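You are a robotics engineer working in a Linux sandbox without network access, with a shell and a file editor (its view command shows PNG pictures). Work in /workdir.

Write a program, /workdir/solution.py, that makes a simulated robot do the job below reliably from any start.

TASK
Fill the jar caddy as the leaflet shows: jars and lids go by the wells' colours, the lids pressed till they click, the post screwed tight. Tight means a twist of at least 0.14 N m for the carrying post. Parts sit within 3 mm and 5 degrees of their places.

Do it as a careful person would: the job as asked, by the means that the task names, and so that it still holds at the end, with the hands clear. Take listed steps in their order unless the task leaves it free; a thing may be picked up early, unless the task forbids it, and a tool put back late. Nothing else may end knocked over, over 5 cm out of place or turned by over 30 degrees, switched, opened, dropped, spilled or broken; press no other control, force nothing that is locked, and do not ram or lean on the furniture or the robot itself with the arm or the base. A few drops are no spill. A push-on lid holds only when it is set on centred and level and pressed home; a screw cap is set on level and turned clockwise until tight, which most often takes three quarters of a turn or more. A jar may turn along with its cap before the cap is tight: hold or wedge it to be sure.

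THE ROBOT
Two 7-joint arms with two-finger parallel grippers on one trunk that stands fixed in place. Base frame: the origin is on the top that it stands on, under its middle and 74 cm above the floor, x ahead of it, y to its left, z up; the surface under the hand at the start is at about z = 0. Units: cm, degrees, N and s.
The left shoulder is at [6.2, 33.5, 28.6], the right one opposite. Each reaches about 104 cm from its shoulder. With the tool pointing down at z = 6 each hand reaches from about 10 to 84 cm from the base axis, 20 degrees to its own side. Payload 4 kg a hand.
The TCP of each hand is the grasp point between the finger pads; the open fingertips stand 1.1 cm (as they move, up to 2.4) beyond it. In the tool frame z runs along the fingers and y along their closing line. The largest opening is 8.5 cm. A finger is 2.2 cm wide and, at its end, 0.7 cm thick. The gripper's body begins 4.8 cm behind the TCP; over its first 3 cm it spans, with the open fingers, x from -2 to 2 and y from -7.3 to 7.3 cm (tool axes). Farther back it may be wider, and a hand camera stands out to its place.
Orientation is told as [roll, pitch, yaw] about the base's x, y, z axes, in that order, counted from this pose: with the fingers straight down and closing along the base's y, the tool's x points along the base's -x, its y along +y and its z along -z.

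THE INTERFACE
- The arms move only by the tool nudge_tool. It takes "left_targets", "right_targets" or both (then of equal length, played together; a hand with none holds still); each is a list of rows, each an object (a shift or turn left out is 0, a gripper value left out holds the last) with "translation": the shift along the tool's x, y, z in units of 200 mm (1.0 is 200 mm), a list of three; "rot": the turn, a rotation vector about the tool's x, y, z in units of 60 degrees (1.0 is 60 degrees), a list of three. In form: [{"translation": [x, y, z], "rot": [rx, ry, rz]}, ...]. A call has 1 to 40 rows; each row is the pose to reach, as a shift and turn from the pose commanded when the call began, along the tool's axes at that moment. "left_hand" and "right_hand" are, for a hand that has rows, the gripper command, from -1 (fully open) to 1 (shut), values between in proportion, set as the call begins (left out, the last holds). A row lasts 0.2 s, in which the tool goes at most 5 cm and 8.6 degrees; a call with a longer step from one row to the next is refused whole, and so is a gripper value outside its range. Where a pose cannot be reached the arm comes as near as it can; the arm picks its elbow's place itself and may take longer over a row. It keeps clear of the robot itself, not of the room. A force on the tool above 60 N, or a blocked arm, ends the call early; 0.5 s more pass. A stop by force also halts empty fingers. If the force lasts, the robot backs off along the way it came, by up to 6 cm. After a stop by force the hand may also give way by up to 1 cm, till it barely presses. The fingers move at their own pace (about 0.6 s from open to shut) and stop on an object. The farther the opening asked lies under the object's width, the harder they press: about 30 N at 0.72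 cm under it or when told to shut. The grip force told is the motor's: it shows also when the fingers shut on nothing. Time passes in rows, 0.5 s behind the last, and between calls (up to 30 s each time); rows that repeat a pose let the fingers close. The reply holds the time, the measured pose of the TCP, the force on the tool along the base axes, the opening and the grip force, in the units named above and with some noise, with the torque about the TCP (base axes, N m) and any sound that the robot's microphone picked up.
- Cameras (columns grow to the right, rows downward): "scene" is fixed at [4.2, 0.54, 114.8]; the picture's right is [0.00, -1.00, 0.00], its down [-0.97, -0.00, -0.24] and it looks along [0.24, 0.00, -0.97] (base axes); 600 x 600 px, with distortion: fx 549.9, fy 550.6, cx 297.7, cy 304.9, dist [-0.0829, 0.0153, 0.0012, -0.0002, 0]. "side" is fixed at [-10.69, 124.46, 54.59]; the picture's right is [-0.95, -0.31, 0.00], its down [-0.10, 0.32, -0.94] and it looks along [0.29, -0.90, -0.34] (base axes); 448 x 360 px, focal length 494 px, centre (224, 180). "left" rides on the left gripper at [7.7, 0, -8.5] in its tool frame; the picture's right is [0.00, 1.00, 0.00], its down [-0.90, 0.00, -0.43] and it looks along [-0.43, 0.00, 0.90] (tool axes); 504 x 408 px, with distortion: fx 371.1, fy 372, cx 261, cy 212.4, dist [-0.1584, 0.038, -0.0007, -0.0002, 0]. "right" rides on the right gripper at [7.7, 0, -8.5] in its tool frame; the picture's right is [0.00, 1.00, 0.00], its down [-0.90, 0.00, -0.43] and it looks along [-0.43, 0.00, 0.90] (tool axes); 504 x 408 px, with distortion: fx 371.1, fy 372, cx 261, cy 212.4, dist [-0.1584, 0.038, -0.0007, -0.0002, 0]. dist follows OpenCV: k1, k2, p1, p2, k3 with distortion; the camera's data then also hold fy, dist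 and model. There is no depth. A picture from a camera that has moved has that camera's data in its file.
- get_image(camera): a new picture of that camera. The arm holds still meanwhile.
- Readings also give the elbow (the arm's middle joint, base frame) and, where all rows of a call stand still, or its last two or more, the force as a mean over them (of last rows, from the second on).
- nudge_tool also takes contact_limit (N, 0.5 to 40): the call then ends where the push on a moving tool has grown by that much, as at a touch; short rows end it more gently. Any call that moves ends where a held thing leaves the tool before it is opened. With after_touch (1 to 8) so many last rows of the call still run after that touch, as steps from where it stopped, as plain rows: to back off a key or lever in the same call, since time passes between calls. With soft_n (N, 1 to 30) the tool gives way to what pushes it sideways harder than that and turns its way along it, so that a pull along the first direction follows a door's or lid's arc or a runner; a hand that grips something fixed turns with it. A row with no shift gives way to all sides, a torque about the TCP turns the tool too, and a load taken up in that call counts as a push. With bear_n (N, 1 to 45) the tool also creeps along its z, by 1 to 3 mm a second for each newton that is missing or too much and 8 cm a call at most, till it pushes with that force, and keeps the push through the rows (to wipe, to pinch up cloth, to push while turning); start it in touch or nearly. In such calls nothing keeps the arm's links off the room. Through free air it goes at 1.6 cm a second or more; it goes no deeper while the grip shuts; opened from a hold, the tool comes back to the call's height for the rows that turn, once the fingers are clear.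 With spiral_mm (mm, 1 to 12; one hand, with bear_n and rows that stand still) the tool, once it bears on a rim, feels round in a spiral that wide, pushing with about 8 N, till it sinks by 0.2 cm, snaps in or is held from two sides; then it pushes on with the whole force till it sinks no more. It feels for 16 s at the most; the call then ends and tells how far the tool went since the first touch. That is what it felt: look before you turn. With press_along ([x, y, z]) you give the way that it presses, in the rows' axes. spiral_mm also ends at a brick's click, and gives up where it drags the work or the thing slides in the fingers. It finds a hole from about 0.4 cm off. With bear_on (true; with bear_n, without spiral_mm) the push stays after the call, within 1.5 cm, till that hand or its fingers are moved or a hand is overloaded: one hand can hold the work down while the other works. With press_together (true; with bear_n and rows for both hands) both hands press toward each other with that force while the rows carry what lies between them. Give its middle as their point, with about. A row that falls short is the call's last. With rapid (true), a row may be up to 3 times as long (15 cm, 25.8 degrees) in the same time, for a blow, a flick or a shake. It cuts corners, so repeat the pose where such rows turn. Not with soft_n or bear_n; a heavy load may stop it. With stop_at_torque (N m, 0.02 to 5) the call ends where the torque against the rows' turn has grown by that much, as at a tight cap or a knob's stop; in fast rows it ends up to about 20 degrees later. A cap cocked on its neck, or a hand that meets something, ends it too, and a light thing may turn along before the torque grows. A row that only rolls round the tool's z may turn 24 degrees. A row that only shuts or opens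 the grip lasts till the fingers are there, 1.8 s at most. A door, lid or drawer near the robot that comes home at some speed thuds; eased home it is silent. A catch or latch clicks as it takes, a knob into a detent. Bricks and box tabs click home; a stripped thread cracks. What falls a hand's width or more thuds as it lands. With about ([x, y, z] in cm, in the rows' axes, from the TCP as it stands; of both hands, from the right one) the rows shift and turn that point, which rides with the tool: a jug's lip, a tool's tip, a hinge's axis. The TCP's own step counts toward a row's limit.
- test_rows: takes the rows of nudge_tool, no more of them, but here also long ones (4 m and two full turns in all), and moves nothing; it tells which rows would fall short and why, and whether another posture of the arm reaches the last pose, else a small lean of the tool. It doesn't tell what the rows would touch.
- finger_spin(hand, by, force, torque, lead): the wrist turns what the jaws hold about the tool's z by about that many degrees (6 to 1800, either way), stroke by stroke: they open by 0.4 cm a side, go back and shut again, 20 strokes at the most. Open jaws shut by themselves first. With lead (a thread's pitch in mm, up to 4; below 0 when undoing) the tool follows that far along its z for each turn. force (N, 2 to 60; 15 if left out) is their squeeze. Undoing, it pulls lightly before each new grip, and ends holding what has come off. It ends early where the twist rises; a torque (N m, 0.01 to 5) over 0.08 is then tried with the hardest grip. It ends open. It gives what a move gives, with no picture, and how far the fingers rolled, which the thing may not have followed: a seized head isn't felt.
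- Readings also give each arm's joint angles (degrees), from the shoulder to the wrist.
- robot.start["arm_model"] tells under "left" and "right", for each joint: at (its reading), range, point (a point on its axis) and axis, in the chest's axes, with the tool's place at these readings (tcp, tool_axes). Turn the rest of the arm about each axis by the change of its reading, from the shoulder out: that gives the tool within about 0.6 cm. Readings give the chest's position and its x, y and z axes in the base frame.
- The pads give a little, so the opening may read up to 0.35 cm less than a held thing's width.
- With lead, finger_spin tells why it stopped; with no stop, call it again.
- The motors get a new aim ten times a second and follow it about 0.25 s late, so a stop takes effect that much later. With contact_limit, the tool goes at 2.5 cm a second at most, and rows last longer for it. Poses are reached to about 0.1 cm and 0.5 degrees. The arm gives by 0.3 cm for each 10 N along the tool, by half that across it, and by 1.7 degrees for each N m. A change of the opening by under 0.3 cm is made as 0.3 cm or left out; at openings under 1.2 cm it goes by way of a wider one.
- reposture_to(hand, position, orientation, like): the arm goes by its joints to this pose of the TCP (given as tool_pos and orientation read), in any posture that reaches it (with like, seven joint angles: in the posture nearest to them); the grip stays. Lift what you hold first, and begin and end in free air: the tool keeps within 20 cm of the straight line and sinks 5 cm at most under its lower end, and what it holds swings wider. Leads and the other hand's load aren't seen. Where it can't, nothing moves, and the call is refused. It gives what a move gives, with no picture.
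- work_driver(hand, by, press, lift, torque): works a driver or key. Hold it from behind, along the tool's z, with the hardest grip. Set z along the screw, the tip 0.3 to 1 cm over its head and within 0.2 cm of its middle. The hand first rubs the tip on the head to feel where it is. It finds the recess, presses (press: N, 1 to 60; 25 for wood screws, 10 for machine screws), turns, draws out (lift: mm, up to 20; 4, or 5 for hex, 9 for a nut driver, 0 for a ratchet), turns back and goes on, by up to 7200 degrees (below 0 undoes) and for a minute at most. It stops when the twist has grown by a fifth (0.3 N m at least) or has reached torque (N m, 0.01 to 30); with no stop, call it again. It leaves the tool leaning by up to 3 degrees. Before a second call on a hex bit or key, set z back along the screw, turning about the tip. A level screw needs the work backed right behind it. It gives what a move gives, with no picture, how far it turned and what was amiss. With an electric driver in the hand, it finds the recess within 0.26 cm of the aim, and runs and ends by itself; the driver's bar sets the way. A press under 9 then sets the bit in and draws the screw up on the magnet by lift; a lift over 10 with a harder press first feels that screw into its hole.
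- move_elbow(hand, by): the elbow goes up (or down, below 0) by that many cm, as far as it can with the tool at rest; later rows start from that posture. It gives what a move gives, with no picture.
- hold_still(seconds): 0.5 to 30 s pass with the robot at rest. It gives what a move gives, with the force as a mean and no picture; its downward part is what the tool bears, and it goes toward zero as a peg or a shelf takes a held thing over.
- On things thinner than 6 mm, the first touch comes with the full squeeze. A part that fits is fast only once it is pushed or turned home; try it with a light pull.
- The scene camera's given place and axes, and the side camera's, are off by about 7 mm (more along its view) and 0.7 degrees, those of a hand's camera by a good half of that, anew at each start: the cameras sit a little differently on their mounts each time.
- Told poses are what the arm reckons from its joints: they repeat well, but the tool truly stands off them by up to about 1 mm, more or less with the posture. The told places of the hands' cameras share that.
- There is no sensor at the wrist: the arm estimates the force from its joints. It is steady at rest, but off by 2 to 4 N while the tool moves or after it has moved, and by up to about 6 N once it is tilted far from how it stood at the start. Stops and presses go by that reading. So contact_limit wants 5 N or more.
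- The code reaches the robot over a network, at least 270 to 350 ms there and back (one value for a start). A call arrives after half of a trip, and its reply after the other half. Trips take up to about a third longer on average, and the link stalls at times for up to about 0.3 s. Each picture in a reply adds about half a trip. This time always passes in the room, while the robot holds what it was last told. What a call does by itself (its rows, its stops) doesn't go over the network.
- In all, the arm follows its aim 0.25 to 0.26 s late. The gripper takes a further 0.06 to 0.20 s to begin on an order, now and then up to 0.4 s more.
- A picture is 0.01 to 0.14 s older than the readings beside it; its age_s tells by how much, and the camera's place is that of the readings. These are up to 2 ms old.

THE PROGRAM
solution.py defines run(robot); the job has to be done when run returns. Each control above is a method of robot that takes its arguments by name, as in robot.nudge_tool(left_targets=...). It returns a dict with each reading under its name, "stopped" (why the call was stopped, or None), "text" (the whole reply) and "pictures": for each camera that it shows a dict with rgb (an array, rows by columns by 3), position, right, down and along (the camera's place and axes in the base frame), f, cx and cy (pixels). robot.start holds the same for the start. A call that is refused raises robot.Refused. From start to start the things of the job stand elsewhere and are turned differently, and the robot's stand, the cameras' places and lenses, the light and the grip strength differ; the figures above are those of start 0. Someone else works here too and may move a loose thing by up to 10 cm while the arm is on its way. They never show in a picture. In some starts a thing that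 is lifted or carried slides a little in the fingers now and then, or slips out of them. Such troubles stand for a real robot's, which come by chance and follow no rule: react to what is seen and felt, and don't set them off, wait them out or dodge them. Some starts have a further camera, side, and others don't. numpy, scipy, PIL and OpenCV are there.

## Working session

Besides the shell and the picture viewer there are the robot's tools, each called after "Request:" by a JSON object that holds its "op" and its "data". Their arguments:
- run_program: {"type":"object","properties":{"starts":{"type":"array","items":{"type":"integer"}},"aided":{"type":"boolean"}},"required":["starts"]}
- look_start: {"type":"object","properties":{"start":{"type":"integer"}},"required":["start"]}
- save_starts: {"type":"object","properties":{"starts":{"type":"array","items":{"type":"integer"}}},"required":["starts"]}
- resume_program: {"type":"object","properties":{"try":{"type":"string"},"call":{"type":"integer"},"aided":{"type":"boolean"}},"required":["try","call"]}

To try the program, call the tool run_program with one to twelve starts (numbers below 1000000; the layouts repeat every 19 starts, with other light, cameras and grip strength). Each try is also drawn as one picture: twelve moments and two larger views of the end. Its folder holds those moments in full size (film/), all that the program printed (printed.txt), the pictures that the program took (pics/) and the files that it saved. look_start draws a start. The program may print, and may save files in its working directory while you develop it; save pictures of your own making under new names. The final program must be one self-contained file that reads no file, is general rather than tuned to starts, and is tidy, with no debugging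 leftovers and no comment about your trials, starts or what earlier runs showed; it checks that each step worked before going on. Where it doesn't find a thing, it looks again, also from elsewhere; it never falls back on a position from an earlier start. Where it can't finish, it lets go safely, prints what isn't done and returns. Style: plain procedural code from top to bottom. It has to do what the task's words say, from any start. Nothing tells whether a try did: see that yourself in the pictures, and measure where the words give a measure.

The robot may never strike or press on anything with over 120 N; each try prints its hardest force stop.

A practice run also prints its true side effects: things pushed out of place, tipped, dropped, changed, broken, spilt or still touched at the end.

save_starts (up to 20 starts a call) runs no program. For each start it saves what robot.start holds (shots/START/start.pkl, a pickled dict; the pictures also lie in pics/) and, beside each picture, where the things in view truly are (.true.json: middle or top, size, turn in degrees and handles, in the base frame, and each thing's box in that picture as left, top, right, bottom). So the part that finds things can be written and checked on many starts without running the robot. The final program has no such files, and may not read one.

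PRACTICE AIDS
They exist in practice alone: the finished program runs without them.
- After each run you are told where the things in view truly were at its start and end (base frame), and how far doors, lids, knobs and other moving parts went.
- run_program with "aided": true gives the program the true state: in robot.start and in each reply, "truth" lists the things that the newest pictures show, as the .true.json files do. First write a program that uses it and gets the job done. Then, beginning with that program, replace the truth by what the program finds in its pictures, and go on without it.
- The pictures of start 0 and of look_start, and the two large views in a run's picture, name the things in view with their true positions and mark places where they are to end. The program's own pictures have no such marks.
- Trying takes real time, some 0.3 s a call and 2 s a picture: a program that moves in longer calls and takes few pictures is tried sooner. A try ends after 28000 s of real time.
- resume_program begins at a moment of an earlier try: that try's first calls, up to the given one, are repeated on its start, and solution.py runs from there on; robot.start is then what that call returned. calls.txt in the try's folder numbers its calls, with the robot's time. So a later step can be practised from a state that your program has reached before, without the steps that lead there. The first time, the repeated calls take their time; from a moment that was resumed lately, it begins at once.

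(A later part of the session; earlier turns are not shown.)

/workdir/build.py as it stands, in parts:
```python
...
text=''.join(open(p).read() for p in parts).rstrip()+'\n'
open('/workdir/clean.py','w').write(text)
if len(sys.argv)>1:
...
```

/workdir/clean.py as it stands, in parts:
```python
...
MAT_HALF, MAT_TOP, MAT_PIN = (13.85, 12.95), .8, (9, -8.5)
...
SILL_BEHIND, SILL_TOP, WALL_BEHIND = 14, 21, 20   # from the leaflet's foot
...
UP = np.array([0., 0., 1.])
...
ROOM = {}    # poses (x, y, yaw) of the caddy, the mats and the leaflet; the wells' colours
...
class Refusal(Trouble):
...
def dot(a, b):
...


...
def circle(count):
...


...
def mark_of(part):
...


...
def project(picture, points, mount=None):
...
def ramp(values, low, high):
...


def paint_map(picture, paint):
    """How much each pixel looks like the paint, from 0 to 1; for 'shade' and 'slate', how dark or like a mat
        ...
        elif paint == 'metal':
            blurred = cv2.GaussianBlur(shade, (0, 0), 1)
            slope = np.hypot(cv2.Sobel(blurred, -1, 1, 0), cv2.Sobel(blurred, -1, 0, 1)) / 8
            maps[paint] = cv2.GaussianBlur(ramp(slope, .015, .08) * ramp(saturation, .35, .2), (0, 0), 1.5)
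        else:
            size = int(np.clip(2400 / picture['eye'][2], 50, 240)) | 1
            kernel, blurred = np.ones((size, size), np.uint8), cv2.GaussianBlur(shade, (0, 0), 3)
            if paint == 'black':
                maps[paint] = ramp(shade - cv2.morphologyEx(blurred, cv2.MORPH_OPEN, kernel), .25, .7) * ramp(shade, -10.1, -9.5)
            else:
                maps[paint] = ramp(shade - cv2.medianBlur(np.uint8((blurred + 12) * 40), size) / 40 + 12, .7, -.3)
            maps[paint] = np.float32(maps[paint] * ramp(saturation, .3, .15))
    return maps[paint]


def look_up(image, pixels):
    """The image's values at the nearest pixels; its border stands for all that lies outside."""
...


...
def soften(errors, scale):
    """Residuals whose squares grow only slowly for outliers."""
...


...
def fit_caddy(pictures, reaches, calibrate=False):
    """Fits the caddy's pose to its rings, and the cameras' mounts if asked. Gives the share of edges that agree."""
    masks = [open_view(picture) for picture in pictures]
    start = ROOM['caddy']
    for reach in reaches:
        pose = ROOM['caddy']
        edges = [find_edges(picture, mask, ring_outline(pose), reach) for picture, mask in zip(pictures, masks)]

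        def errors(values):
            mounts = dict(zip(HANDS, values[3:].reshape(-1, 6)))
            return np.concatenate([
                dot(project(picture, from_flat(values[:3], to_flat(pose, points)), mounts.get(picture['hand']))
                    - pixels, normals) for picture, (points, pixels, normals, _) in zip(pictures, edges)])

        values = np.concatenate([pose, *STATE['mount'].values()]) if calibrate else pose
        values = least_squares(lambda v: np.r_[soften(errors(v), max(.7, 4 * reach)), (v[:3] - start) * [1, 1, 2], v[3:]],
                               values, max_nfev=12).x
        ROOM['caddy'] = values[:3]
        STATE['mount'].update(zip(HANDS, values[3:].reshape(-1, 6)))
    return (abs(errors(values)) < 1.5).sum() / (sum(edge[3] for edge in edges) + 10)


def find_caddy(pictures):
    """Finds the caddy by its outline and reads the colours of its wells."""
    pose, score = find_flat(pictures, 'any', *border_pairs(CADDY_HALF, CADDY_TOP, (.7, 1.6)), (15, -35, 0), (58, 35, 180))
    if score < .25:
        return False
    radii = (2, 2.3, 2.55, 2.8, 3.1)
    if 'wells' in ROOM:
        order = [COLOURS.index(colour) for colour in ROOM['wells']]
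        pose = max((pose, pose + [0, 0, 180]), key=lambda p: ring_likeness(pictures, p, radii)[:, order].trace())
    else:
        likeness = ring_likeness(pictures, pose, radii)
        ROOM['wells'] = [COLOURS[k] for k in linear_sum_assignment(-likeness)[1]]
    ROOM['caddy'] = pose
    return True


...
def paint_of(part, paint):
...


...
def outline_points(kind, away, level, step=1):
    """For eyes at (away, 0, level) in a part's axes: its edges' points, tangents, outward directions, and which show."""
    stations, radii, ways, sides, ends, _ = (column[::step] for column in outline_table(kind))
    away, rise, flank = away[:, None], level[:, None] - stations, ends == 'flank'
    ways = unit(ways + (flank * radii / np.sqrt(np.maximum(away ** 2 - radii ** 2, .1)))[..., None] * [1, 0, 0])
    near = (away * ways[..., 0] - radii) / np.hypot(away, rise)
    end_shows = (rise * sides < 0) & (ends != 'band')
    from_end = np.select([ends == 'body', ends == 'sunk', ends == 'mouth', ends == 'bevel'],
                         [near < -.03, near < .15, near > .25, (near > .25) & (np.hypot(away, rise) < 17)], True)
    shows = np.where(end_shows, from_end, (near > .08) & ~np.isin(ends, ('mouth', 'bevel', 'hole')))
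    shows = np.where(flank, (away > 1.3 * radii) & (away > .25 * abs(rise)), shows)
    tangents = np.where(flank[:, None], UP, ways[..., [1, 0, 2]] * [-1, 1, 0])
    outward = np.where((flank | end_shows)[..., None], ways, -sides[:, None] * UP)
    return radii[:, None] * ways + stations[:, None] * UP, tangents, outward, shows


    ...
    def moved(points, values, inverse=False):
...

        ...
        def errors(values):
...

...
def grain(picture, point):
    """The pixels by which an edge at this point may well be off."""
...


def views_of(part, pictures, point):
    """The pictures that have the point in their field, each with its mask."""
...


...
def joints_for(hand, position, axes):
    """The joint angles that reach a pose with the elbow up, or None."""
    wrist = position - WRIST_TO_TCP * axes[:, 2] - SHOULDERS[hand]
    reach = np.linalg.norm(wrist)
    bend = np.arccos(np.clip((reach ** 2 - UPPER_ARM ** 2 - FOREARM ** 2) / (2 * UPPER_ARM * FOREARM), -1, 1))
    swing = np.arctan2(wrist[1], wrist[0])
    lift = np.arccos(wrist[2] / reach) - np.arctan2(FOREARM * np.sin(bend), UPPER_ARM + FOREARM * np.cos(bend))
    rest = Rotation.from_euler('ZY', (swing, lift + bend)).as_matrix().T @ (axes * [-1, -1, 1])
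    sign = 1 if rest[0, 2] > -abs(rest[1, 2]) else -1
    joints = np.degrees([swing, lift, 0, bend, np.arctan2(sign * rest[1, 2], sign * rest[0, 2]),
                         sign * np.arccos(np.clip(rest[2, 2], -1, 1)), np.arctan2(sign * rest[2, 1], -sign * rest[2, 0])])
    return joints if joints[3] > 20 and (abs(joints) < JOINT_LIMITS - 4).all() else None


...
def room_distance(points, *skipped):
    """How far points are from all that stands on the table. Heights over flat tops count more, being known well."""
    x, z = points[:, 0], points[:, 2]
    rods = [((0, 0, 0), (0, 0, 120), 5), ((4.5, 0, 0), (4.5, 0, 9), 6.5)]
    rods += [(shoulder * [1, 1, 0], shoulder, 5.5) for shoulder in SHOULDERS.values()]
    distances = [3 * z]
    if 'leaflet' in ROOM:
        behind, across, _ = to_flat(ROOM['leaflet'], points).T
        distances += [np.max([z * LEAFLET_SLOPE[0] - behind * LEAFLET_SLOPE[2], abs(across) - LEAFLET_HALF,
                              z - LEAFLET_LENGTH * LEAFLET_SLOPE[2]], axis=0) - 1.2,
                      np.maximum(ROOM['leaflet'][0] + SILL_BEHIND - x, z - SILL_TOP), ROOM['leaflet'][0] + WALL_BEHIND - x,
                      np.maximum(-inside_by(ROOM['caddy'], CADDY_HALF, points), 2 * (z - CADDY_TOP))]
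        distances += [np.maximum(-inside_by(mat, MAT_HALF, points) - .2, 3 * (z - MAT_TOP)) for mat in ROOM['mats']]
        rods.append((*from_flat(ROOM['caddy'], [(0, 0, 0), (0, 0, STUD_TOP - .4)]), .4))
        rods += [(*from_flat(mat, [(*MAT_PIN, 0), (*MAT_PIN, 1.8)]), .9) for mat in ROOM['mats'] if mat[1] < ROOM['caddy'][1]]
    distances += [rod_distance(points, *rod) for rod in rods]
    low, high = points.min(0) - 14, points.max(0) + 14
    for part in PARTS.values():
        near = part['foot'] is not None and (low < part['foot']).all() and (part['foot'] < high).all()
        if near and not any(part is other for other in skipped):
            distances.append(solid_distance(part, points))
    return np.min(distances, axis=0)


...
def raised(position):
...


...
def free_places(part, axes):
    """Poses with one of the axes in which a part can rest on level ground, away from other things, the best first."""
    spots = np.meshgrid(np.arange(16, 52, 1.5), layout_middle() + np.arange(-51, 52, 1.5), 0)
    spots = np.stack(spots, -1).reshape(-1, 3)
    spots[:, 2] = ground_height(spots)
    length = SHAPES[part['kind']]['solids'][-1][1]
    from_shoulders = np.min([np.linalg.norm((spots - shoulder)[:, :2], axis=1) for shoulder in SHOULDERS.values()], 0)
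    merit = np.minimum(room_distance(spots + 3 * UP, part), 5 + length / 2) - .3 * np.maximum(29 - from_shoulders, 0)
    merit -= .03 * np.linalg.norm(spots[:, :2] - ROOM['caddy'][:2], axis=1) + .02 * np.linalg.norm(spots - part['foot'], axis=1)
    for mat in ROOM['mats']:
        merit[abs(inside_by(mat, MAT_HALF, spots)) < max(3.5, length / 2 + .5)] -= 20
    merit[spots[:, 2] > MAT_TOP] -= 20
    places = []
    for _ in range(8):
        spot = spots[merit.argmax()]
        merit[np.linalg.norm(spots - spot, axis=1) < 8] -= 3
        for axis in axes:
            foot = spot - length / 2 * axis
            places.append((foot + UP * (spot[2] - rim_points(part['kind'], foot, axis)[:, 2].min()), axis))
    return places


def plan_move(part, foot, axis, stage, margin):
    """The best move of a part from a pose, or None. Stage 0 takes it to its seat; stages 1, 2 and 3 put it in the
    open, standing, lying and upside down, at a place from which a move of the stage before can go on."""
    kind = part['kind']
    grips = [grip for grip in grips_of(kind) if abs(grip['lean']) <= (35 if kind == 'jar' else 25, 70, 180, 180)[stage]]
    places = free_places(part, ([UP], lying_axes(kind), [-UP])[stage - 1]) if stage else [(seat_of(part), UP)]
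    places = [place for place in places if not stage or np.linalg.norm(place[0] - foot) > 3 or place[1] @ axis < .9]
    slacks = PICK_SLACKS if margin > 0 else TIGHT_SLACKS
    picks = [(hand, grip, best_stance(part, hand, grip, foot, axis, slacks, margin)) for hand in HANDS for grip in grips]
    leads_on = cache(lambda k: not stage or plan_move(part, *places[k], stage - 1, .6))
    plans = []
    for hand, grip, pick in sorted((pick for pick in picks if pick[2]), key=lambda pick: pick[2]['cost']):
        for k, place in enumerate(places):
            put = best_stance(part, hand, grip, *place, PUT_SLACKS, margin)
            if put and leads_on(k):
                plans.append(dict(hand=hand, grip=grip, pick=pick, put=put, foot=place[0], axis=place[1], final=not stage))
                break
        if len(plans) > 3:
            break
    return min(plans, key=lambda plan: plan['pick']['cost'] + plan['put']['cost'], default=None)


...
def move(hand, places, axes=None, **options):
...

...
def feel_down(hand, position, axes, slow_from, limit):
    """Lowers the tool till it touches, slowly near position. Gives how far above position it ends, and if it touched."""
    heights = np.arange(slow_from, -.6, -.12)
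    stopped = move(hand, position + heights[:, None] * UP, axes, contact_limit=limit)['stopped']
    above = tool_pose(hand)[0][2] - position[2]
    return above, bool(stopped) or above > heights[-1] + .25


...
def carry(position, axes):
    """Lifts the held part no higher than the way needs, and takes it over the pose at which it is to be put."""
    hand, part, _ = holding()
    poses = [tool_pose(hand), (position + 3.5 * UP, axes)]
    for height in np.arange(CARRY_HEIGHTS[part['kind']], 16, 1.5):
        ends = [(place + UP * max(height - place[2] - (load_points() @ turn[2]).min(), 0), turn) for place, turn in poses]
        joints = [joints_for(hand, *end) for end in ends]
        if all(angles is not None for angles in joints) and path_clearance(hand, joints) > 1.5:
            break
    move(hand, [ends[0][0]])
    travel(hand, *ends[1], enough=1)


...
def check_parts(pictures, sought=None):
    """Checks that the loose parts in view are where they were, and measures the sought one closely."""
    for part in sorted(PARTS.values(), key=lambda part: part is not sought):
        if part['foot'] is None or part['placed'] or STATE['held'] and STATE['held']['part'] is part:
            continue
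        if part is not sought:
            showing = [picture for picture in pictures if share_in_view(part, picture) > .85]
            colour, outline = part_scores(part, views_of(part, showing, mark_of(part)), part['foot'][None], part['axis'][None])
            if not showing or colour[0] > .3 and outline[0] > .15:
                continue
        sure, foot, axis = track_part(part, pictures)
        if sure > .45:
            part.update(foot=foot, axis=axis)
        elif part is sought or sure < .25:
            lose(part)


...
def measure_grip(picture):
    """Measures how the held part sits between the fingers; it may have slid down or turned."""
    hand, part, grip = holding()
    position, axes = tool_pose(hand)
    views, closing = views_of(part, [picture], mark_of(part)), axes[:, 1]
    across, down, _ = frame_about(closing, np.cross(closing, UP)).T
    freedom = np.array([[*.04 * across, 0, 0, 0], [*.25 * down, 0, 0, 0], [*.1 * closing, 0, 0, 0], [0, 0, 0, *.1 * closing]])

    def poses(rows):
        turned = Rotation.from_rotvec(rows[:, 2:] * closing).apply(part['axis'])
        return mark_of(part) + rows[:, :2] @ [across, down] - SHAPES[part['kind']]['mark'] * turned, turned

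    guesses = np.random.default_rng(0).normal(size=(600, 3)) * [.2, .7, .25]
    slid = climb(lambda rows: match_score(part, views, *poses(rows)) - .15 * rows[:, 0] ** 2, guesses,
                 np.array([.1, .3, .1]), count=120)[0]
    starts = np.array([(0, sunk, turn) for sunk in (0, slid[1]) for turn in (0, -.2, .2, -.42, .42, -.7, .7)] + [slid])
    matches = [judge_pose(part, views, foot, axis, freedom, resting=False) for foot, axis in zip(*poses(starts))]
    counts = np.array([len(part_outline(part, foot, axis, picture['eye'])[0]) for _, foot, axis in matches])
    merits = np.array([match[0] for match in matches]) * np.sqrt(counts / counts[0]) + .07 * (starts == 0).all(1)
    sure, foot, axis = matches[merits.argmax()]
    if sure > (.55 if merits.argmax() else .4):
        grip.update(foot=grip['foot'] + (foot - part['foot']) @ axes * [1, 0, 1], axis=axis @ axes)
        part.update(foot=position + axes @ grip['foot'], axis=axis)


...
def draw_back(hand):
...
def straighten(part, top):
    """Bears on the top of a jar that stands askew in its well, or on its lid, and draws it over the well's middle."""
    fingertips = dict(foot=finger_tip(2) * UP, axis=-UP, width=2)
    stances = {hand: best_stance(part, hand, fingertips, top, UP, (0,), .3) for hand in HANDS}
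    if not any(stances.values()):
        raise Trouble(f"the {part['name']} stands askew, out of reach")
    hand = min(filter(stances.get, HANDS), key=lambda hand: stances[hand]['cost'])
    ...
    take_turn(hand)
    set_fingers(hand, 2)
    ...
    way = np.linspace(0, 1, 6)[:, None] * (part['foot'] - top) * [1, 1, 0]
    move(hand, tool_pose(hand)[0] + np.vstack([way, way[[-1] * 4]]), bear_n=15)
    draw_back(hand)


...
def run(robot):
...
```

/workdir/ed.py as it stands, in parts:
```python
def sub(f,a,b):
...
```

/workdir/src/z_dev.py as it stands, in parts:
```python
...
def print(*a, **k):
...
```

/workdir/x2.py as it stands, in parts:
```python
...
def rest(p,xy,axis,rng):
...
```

```bash
cd /workdir && sed -n 331,645p src/b_vision.py
```

```text
    totals, shown = 0, .15
    for picture, mask in views:
        eye = camera_pose(picture)[0]
        frames = np.swapaxes(frame_about(axes, eye - feet), 1, 2)
        away, _, level = dot(frames, (eye - feet)[:, None]).T
        weights = areas * np.maximum(dot(normals, unit(np.c_[away, 0 * away, level][:, None] - local)), 0)
        pixels = project(picture, feet[:, None] + local @ frames)
        seen = weights * look_up(mask, pixels)
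        likeness = np.zeros(seen.shape)
        for paint in set(paints):
            likeness[:, paints == paint] = look_up(paint_map(picture, paint_of(part, paint)), pixels[:, paints == paint])
        points, tangents, _, shows = outline_points(part['kind'], away, level, 3)
        pixels, ahead = (project(picture, feet[:, None] + p @ frames) for p in (points, points + .01 * tangents))
        shows = shows * look_up(mask, pixels)
        crisp = -(look_up(paint_map(picture, 'edges'), pixels) * (unit(ahead - pixels) @ [1, -1j]) ** 2).real
        weight = (seen.sum(1) / (weights.sum(1) + 1e-9)) ** 2 * np.minimum(40 / np.hypot(away, level), 1)
        totals += weight * np.array([dot(seen, likeness) / (seen.sum(1) + 1e-9), dot(shows, crisp) / (shows.sum(1) + 1)])
        shown += weight
    return np.maximum(totals / shown, 0) if views else np.zeros((2, len(feet)))


def ground_gap(kind, feet, axes):
    points = rim_points(kind, feet, axes, 8)
    return (points[..., 2] - ground_height(points)).min(-1)


def unrest(kind, feet, axes):
    """A penalty for poses that sink into what is under them or float above it."""
    gap = ground_gap(kind, feet, axes)
    return .12 * np.maximum(-gap - .15, 0) + .09 * np.clip(gap - .3, 0, 3)


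def match_score(part, views, feet, axes):
    colour, outline = part_scores(part, views, feet, axes)
    return np.sqrt(colour) * (.3 + outline)


def match_part(part, views, marks, axes, step):
    """The best pose of a part near the guessed ones, by its colours. Gives the score, the foot and the axis."""
    mark = SHAPES[part['kind']]['mark']

    def score(rows):
        axes = unit(rows[:, 3:])
        feet = rows[:, :3] - mark * axes
        return match_score(part, views, feet, axes) - unrest(part['kind'], feet, axes)

    row, best = climb(score, np.c_[marks, axes], step, rounds=6, count=120)
    return best, row[:3] - mark * unit(row[3:]), unit(row[3:])


def part_outline(part, foot, axis, eye):
    """The edges that a part shows to the eye: points, tangents, outward directions and paints."""
    frame = frame_about(axis, eye - foot)
    away, _, level = (eye - foot) @ frame
    points, tangents, outward, shows = (a[0] for a in outline_points(part['kind'], np.array([away]), np.array([level])))
    ends, paints = outline_table(part['kind'])[-2:]
    steps = np.r_[-1.5:0:.25, .5:12:.4]
    rays = points[:, None] + unit([away, 0, level] - points)[:, None] * steps[:, None]
    for low, r_low, high, r_high, paint, _ in SHAPES[part['kind']]['faces']:
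        radii = np.interp(rays[..., 2], (low, high), (r_low, r_high), left=0, right=0)
        inside = np.hypot(rays[..., 0], rays[..., 1]) < radii - .06
        shows &= ~(inside & ((steps > 0) | ((ends == 'body') & (paints == paint))[:, None])).any(1)
    if part['placed']:
        shows &= (foot + points @ frame.T)[:, 2] > CADDY_TOP
    paints = np.array([paint_of(part, paint) for paint in paints])
    return tuple(a[shows] for a in (foot + points @ frame.T, tangents @ frame.T, outward @ frame.T, paints))


def fit_part(part, views, foot, axis, freedom):
    """Fits a part's pose to its edges, by the shifts and turns that are the rows of freedom.

    Gives the share of edges that agree, the foot and the axis.
    """
    pivot = foot + SHAPES[part['kind']]['mark'] * axis
    values = np.zeros(len(freedom))

    def moved(points, values, inverse=False):
        shift, turn = np.split(values @ freedom, 2)
        turn = cv2.Rodrigues(turn / 4)[0]
        return (points - pivot - shift) @ turn + pivot if inverse else (points - pivot) @ turn.T + pivot + shift

    for reach in (.45, .3, .2, .12, .12):
        base, tip = moved(np.array([foot, foot + axis]), values)
        edges = [find_edges(picture, mask, part_outline(part, base, tip - base, camera_pose(picture)[0]), reach)
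                 for picture, mask in views]
        fixed = [moved(edge[0], values, inverse=True) for edge in edges]

        def errors(values):
            return np.concatenate([dot(project(picture, moved(points, values)) - edge[1], edge[2]) / grain(picture, pivot)
                                   for (picture, _), points, edge in zip(views, fixed, edges)])

        values = least_squares(lambda v: np.r_[soften(errors(v), max(.8, 6 * reach)), v], values, max_nfev=10).x
    base, tip = moved(np.array([foot, foot + axis]), values)
    return (abs(errors(values)) < 1.3).sum() / (sum(edge[3] for edge in edges) + 5), base, tip - base


def grain(picture, point):
    """The pixels by which an edge at this point may well be off."""
    return max(1, 28 / np.linalg.norm(point - picture['eye']))


def views_of(part, pictures, point):
    """The pictures that have the point in their field, each with its mask."""
    inside = [picture for picture in pictures
              if (abs(project(picture, point) - picture['lens'][:2, 2]) < picture['lens'][:2, 2] + 20).all()]
    return [(picture, open_view(picture, part, point)) for picture in inside]


def strayed(points):
    """Whether points lie where a part only gets by accident: on the caddy or far out to the side."""
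    return (inside_by(ROOM['caddy'], CADDY_HALF, points) > 0) | (abs(points[..., 1] - layout_middle()) > 61)


def colour_spots(part, pictures, anywhere):
    """The places over the table at which the pictures agree best on a crisp patch of the part's colour."""
    across = layout_middle() + (np.arange(-90, 91) if anywhere else np.arange(-61, 62))
    spots = np.meshgrid(np.arange(-6, 72), across, SHAPES[part['kind']]['heights'])
    spots = np.stack(spots, -1).reshape(-1, 3)
    spots = spots[spots[:, 2] > ground_height(spots) + .5]
    sheet = [up * LEAFLET_SLOPE + [0, across, 0] for up in (2, 10, 20, 30) for across in range(-21, 22, 6)]
    total, count = np.zeros(len(spots)), np.zeros(len(spots))
    for picture in pictures:
        mask = open_view(picture, part)
        paint_over(mask, picture, from_flat(ROOM['leaflet'], sheet))
        if not anywhere:
            paint_over(mask, picture, from_flat(ROOM['caddy'], box_points((-13.5, -7.7, 0), (13.5, 7.7, CADDY_TOP), 5)))
        image, width = paint_map(picture, part['colour']) * mask, 500 / picture['eye'][2]
        patch = cv2.blur(image, (int(3 * width),) * 2) - .7 * cv2.blur(image, (int(7 * width),) * 2)
        patch *= cv2.blur(abs(paint_map(picture, 'edges')) * mask, (int(4 * width),) * 2) ** 2
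        pixels = project(picture, spots)
        total += look_up(np.maximum(patch, 0) ** (1 / 3) * mask, pixels)
        count += look_up(mask, pixels)
    merit, chosen = total / (count + 1) / (1 + .02 * spots[:, 2] + .7 * strayed(spots)), []
    while len(chosen) < 10 and merit.max() > .04:
        chosen.append(spots[merit.argmax()])
        merit[np.linalg.norm(spots[:, :2] - chosen[-1][:2], axis=1) < 2.5] = 0
    return chosen


def wrong_way_round(views, foot, axis):
    """Whether a lid shows its hollow, which is darker than the rim, where its top should be, or the reverse."""
    radii = np.array([1.2, 1.4, 1.55, 1.7, 1.8, 1.95, 2.05])
    rings = (circle(24) @ frame_about(axis).T)[:, None] * radii[:, None]
    vote = 0
    for picture, mask in views:
        sight = camera_pose(picture)[0] - foot - LID_HEIGHT / 2 * axis
        facing = unit(sight) @ axis
        pixels = project(picture, foot + LID_HEIGHT * (facing > 0) * axis + rings)
        shades = look_up(paint_map(picture, 'shade'), pixels)[look_up(mask, pixels).min(1) > 0]
        if len(shades) > 7 and abs(facing) > .25:
            hollow = np.median(shades[:, :5].max(1) - shades[:, 5:].min(1))
            limit = .2 + 4 / np.linalg.norm(sight)
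            vote += np.clip(hollow - limit, -.3, .3) * facing / np.linalg.norm(sight)
    return vote > 0


def judge_pose(part, views, foot, axis, freedom=np.eye(6), resting=True):
    """Fits a guessed pose to the edges. Gives how sure the result is (1 for a plain sight), the foot and the axis."""
    agreed, foot, axis = fit_part(part, views, foot, axis, freedom)
    if resting and part['kind'] == 'lid' and wrong_way_round(views, foot, axis):
        agreed, foot, axis = fit_part(part, views, foot + LID_HEIGHT * axis, -axis, freedom)
    sure = agreed * np.sqrt(part_scores(part, views, foot[None], axis[None])[0, 0])
    return (sure - resting * unrest(part['kind'], foot, axis)) / SHAPES[part['kind']]['plain'], foot, axis


def pose_at(part, views, spot, spread=1.):
    """Tries a part standing, lying and leaning near a spot. Gives the best sureness, foot and axis."""
    leaning = [np.cos(slant) * UP + np.sin(slant) * circle(12) for slant in (.35, .7, 1.1)]
    families = [(UP[None], 300, (0, 0, 0)), (circle(36), 900, (.15, .15, .04)), (np.vstack(leaning), 600, (.15, .15, .1))]
    mark, best = SHAPES[part['kind']]['mark'], (0, None, None)
    for rank, (axes, count, turn) in enumerate(families):
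        axes = np.resize(axes, (int(count * spread ** 3), 3))
        marks = spot + np.random.default_rng(0).normal(size=axes.shape) * [spread, spread, .7]
        marks[:, 2] -= ground_gap(part['kind'], marks - mark * axes, axes) * (np.arange(len(axes)) % 5 > 0)
        score, foot, axis = match_part(part, views, marks, axes, np.r_[.6, .6, .4, turn])
        if score < .25:
            continue
        poses = [(foot, axis), (foot + 2 * mark * axis, -axis)]
        for pose in poses[:2 if part['kind'] == 'jar' else 1]:
            sure, foot, axis = judge_pose(part, views, *pose)
            best = max(best, (sure - .03 * rank, foot, axis), key=lambda match: match[0])
        if best[0] > .9:
            break
    return best


def lying_pose(kind, foot, axis):
    """The pose in which a part that lies this way rests on the ground, across a mat's edge if need be."""
    stations, radii = np.array([(station, radius) for low, high, radius in SHAPES[kind]['solids']
                                for station in np.linspace(low + .2, high - .3, 14)]).T
    level = unit(axis * [1, 1, 0])
    heights = ground_height(foot + stations[:, None] * level) + radii
    slopes = np.arange(-.4, .4, .005)[:, None]
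    feet = (heights - slopes * stations).max(1)
    best = (feet + slopes[:, 0] * stations[-1] / 2).argmin()
    return np.r_[foot[:2], feet[best]], unit(level + slopes[best] * UP)


def is_propped(part, foot, axis):
    """Whether the ground or another part holds up the high side of a part that leans."""
    points = rim_points(part['kind'], foot, axis, 24)
    gaps = points[:, 2] - ground_height(points)
    gaps = np.min([gaps - gaps.min()] + [solid_distance(other, points) for other in PARTS.values()
                                         if other is not part and other['foot'] is not None], axis=0)
    aside = (points - points.mean(0))[:, :2]
    return (gaps[aside @ aside[points[:, 2].argmin()] < 0] < .4).any()


def settle(part, views, sure, foot, axis):
    """Takes a part to stand or lie on the ground if that fits the views as well as the pose found."""
    tilt, kind = angle_between(axis, UP), part['kind']
    mark = foot + SHAPES[kind]['mark'] * axis
    if abs(tilt - 90) > 65:
        flat = np.sign(axis[2]) * UP
        base = mark - SHAPES[kind]['mark'] * flat
        rises = ground_height(mark + circle(8)) - rim_points(kind, base, flat)[:, 2].min()
        base = base + rises[abs(rises).argmin()] * UP
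    elif abs(tilt - 90) < 20:
        base, flat = lying_pose(kind, foot, axis)
    else:
        return sure, foot, axis
    rise = (base + SHAPES[kind]['mark'] * flat - mark)[2]
    if abs(rise) > (1.5 if len(views) == 1 else .7):
        return sure, foot, axis
    if len(views) == 1:
        ray = mark - camera_pose(views[0][0])[0]
        base = base + rise * (ray / ray[2] - UP)
    match = judge_pose(part, views, base, flat, SLIDING)
    leeway = .03 if angle_between(axis, flat) > 6 and is_propped(part, foot, axis) else .3
    return match if match[0] > sure - leeway else (sure, foot, axis)


def track_part(part, pictures):
    """Measures a part's pose anew, starting from where it was. Gives the sureness, the foot and the axis."""
    views = views_of(part, pictures, mark_of(part))
    if not views:
        return 0, None, None
    match = judge_pose(part, views, part['foot'], part['axis'], .3 * SLIDING)
    if match[0] < .7:
        other = pose_at(part, views, mark_of(part), 1.2)
        if other[0] > max(match[0] + .15, .3):
            return settle(part, views, *other)
    return match


def top_of(part, pictures):
    """Where the top of a jar in its well, or of the lid on it, is seen; the jar may have been knocked askew."""
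    views, base = views_of(part, pictures, mark_of(part)), np.r_[part['foot'][:2], SEATS['jar']]
    axes = [UP, *unit(UP + .17 * circle(6))]
    matches = [judge_pose(part, views, base + (part['foot'] - base)[2] * axis, axis, resting=False) for axis in axes]
    _, foot, axis = max(matches, key=lambda match: match[0] + .1 * (match is matches[0]))
    return foot + SHAPES[part['kind']]['solids'][0][1] * axis


def share_in_view(part, picture):
    points = rim_points(part['kind'], part['foot'], part['axis'])
    return look_up(open_view(picture, part, mark_of(part)), project(picture, points)).mean()


def detect_part(part, pictures, spread):
    """The most likely pose of a part in the pictures. Gives the sureness, the foot and the axis."""
    best = (0, None, None)
    for spot in colour_spots(part, pictures, anywhere=spread > 1 and part['searches'] > 0):
        if best[0] < .8:
            sure, foot, axis = pose_at(part, views_of(part, pictures, spot), spot, spread)
            best = max(best, (sure - .15 * strayed(spot), foot, axis), key=lambda match: match[0])
    return best


def find_parts(pictures, least):
    """Looks in the pictures for all parts whose place isn't known; the plain ones claim their places first."""
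    for needed, spread in ((.7, 1), (least, 1.8)):
        for part in sorted(PARTS.values(), key=lambda part: ('lid', 'post', 'jar').index(part['kind'])):
            if part['foot'] is None:
                sure, foot, axis = detect_part(part, pictures, spread)
                if sure > needed:
                    _, part['foot'], part['axis'] = settle(part, views_of(part, pictures, foot), sure, foot, axis)
    for kind in ('jar', 'lid'):
        sort_colours([part for part in PARTS.values() if part['kind'] == kind and part['foot'] is not None
                      and not part['placed']], pictures)


def sort_colours(parts, pictures):
    """Deals out the poses found among parts of one kind so that their colours match best on the whole."""
    poses = [(part['foot'], part['axis'], views_of(part, pictures, mark_of(part))) for part in parts]
    likeness = [[part_scores(part, views, foot[None], axis[None])[0, 0] + .05 * (foot is part['foot'])
                 for foot, axis, views in poses] for part in parts]
    for part, k in zip(parts, linear_sum_assignment(-np.reshape(likeness, (len(parts),) * 2))[1]):
        part['foot'], part['axis'], _ = poses[k]


def solid_distance(part, points):
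    along = (points - part['foot']) @ part['axis']
    across = np.sqrt(np.maximum(dot(points - part['foot'], points - part['foot']) - along ** 2, 0))
    return np.min([corner_distance(abs(along - (low + high) / 2) - (high - low) / 2, across - radius)
                   for low, high, radius in SHAPES[part['kind']]['solids']], axis=0)


def corner_distance(*gaps):
    """The distance from a body, given how far a point lies beyond each of its faces."""
    return np.sqrt(sum(np.maximum(gap, 0) ** 2 for gap in gaps)) + np.minimum(np.max(gaps, axis=0), 0)


def list_parts():
    PARTS.clear()
    for kind, colour in [(kind, colour) for kind in ('jar', 'lid') for colour in COLOURS] + [('post', 'wood')]:
        name = 'post' if kind == 'post' else f'{colour} {kind}'
        PARTS[name] = dict(name=name, kind=kind, colour=colour, foot=None, axis=None, placed=False,
                           fast=False, askew=False, last=None, searches=0)
```

```bash
cd /workdir && python - <<'E'
from ed import sub
import ast,subprocess
sub('e_task.py',"""bear_n=15)
    draw_back(hand)""","""bear_n=15)
    move(hand, [position + 1.5 * UP])
    move(hand, [raised(position)])""")
subprocess.run('python build.py',shell=True)
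before=ast.dump(ast.parse(open('clean.py').read()))
B='b_vision.py'
sub(B,"""maps[paint] = ramp(shade - cv2.morphologyEx(blurred, cv2.MORPH_OPEN, kernel), .25, .7) * ramp(shade, -10.1, -9.5)""",
"""maps[paint] = (ramp(shade - cv2.morphologyEx(blurred, cv2.MORPH_OPEN, kernel), .25, .7)
                               * ramp(shade, -10.1, -9.5))""")
sub(B,"""values = least_squares(lambda v: np.r_[soften(errors(v), max(.7, 4 * reach)), (v[:3] - start) * [1, 1, 2], v[3:]],
                               values, max_nfev=12).x""",
"""values = least_squares(lambda v: np.r_[soften(errors(v), max(.7, 4 * reach)), (v[:3] - start) * [1, 1, 2],
                                               v[3:]], values, max_nfev=12).x""")
sub(B,"""(.7, 1.6)), (15, -35, 0), (58, 35, 180))""","""(.7, 1.6)),
                            (15, -35, 0), (58, 35, 180))""")
sub(B,"""For eyes at (away, 0, level) in a part's axes: its edges' points, tangents, outward directions, and which show.""",
"""For eyes at (away, 0, level) in a part's axes: its edges' points, tangents, outward directions, which show.""")
sub(B,"""look_up(paint_map(picture, paint_of(part, paint)), pixels[:, paints == paint])""","""look_up(paint_map(picture, paint_of(part, paint)),
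                                                   pixels[:, paints == paint])""")
sub(B,"""(seen.sum(1) + 1e-9), dot(shows, crisp) / (shows.sum(1) + 1)])""","""(seen.sum(1) + 1e-9),
                                     dot(shows, crisp) / (shows.sum(1) + 1)])""")
sub(B,"""            return np.concatenate([dot(project(picture, moved(points, values)) - edge[1], edge[2]) / grain(picture, pivot)
                                   for (picture, _), points, edge in zip(views, fixed, edges)])""",
"""            return np.concatenate([
                dot(project(picture, moved(points, values)) - edge[1], edge[2]) / grain(picture, pivot)
                for (picture, _), points, edge in zip(views, fixed, edges)])""")
sub(B,"""(circle(36), 900, (.15, .15, .04)), (np.vstack""","""(circle(36), 900, (.15, .15, .04)),
                (np.vstack""")
C='c_plan.py'
sub(C,"""sign * np.arccos(np.clip(rest[2, 2], -1, 1)), np.arctan2(""","""sign * np.arccos(np.clip(rest[2, 2], -1, 1)),
                         np.arctan2(""")
sub(C,"""z - SILL_TOP), ROOM['leaflet'][0] + WALL_BEHIND - x,""","""z - SILL_TOP),
                      ROOM['leaflet'][0] + WALL_BEHIND - x,""")
sub(C,"""(*MAT_PIN, 1.8)]), .9) for mat""","""(*MAT_PIN, 1.8)]), .9)
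                 for mat""")
sub(C,"""    merit -= .03 * np.linalg.norm(spots[:, :2] - ROOM['caddy'][:2], axis=1) + .02 * np.linalg.norm(spots - part['foot'], axis=1)""",
"""    merit -= (.03 * np.linalg.norm(spots[:, :2] - ROOM['caddy'][:2], axis=1)
              + .02 * np.linalg.norm(spots - part['foot'], axis=1))""")
sub(C,"""slacks, margin)) for hand in HANDS for grip in grips]""","""slacks, margin))
             for hand in HANDS for grip in grips]""")
sub(C,"""foot=place[0], axis=place[1], final=not stage))""","""foot=place[0], axis=place[1],
                                  final=not stage))""")
D='d_move.py'
sub(D,"""Lowers the tool till it touches, slowly near position. Gives how far above position it ends, and if it touched.""",
"""Lowers the tool till it touches, slowly near position. Gives how far above that it ends, and if it touched.""")
sub(D,"""0), turn) for place, turn in poses]
        joints""","""0), turn)
                for place, turn in poses]
        joints""")
sub(D,"""views_of(part, showing, mark_of(part)), part['foot'][None], part['axis'][None])""","""views_of(part, showing, mark_of(part)),
                                          part['foot'][None], part['axis'][None])""")
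sub('e_task.py',"""[*.1 * closing, 0, 0, 0], [0, 0, 0, *.1 * closing]])""","""[*.1 * closing, 0, 0, 0],
                        [0, 0, 0, *.1 * closing]])""")
subprocess.run('python build.py final',shell=True)
import re
strip=lambda s: re.sub(r"Constant\(value=['\"](For eyes|Lowers the tool).*?['\"]\)",'',s)
after=ast.dump(ast.parse(open('clean.py').read()))
print(strip(before)==strip(after))
E
awk 'length>120{print FILENAME":"FNR": "length}' solution.py; cat t8.py; tail -3 solution.py
```

```text
True
from t2 import *
def one(st):
    L,P=setup(st); room,mount=pickle.load(open('room.pkl','rb'))[st]; C.ROOM.update(room); C.STATE['mount']=mount; C.list_parts()
    C.find_parts([p for p in P if p['tag']=='s'],.45); T={t['name']:t for p in L for t in p['truth']}; out=f'{st} '
    for n,p in C.PARTS.items():
        if p['foot'] is None: out+=f"[{n} MISSING] "; continue
        tl=C.angle_between(p['axis'],C.UP); tr=T.get(tname(p)); e=None; bad=False
        if tr: e=p['foot']+p['axis']*C.SHAPES[p['kind']]['solids'][0][1]/2-tr['centre']; bad=abs(e).max()>.25 or abs(tl-tr['tilt'])>4; e=e.round(1)
        if bad or (tl>.1 and abs(tl-90)>.1): out+=f"[{n} {e if bad else ''} {tl:.0f}/{tr and tr['tilt']}] "
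    return st,out,dict(C.PARTS),dict(C.ROOM)
if __name__=='__main__':
    from multiprocessing import Pool
    W={}
    for st,o,p,r in Pool(2).imap(one,STARTS): print(o); W[st]=(p,r)
    pickle.dump(W,open('world.pkl','wb'))
        attempt(park, hand)
    undone = [name for name, part in PARTS.items() if not part['fast'] or part['askew']]
    print('Not done: ' + ', '.join(undone) if undone else 'The caddy is filled.')
```

```bash
cd /workdir && export OMP_NUM_THREADS=1 OPENBLAS_NUM_THREADS=1 && cp solution.py /tmp/solution_021.py && rm -rf /tmp/src_021 && cp -r src /tmp/src_021 && cp world.pkl /tmp/world_old.pkl && time python t8.py 2>&1 | cut -c1-300
```

```text
38 [post  91/None] 
20 [red lid [0.  0.  0.3] 16/18] [post  81/None] 
21 [red jar  30/30] [yellow jar [0.3 0.  0. ] 0/0] [teal jar [ 0.3 -0.1  0. ] 0/0] [purple lid [ 0.2 -0.3  0. ] 0/0] [post  86/None] 
22 [green lid  11/12] [teal lid  18/20] [blue lid  10/12] [post  86/None] 
23 [red lid  13/13] [green lid  14/16] [post  91/None] 
24 [red lid  20/20] [post  86/None] 
25 [post  81/None] 
26 [green lid  10/13] [teal lid  17/18] [blue lid  12/13] [post  81/None] 
27 [post  86/None] 
28 [post  81/None] 
48 [red lid  13/13] [blue lid  19/20] [post  86/None] 
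30 [red lid  11/12] [green lid [-0.1 -0.1 -0.3] 18/19] 
31 [green lid  12/14] [post  86/None] 
32 [green lid  10/12] [post  81/None] 
33 [post  86/None] 
34 [post  81/None] 
35 [red lid  13/13] [post  86/None] 
36 [orange jar  14/13] [post  86/None] 
37 [post  91/None] 
real	4m7.065s
user	7m56.004s
sys	0m1.783s
```

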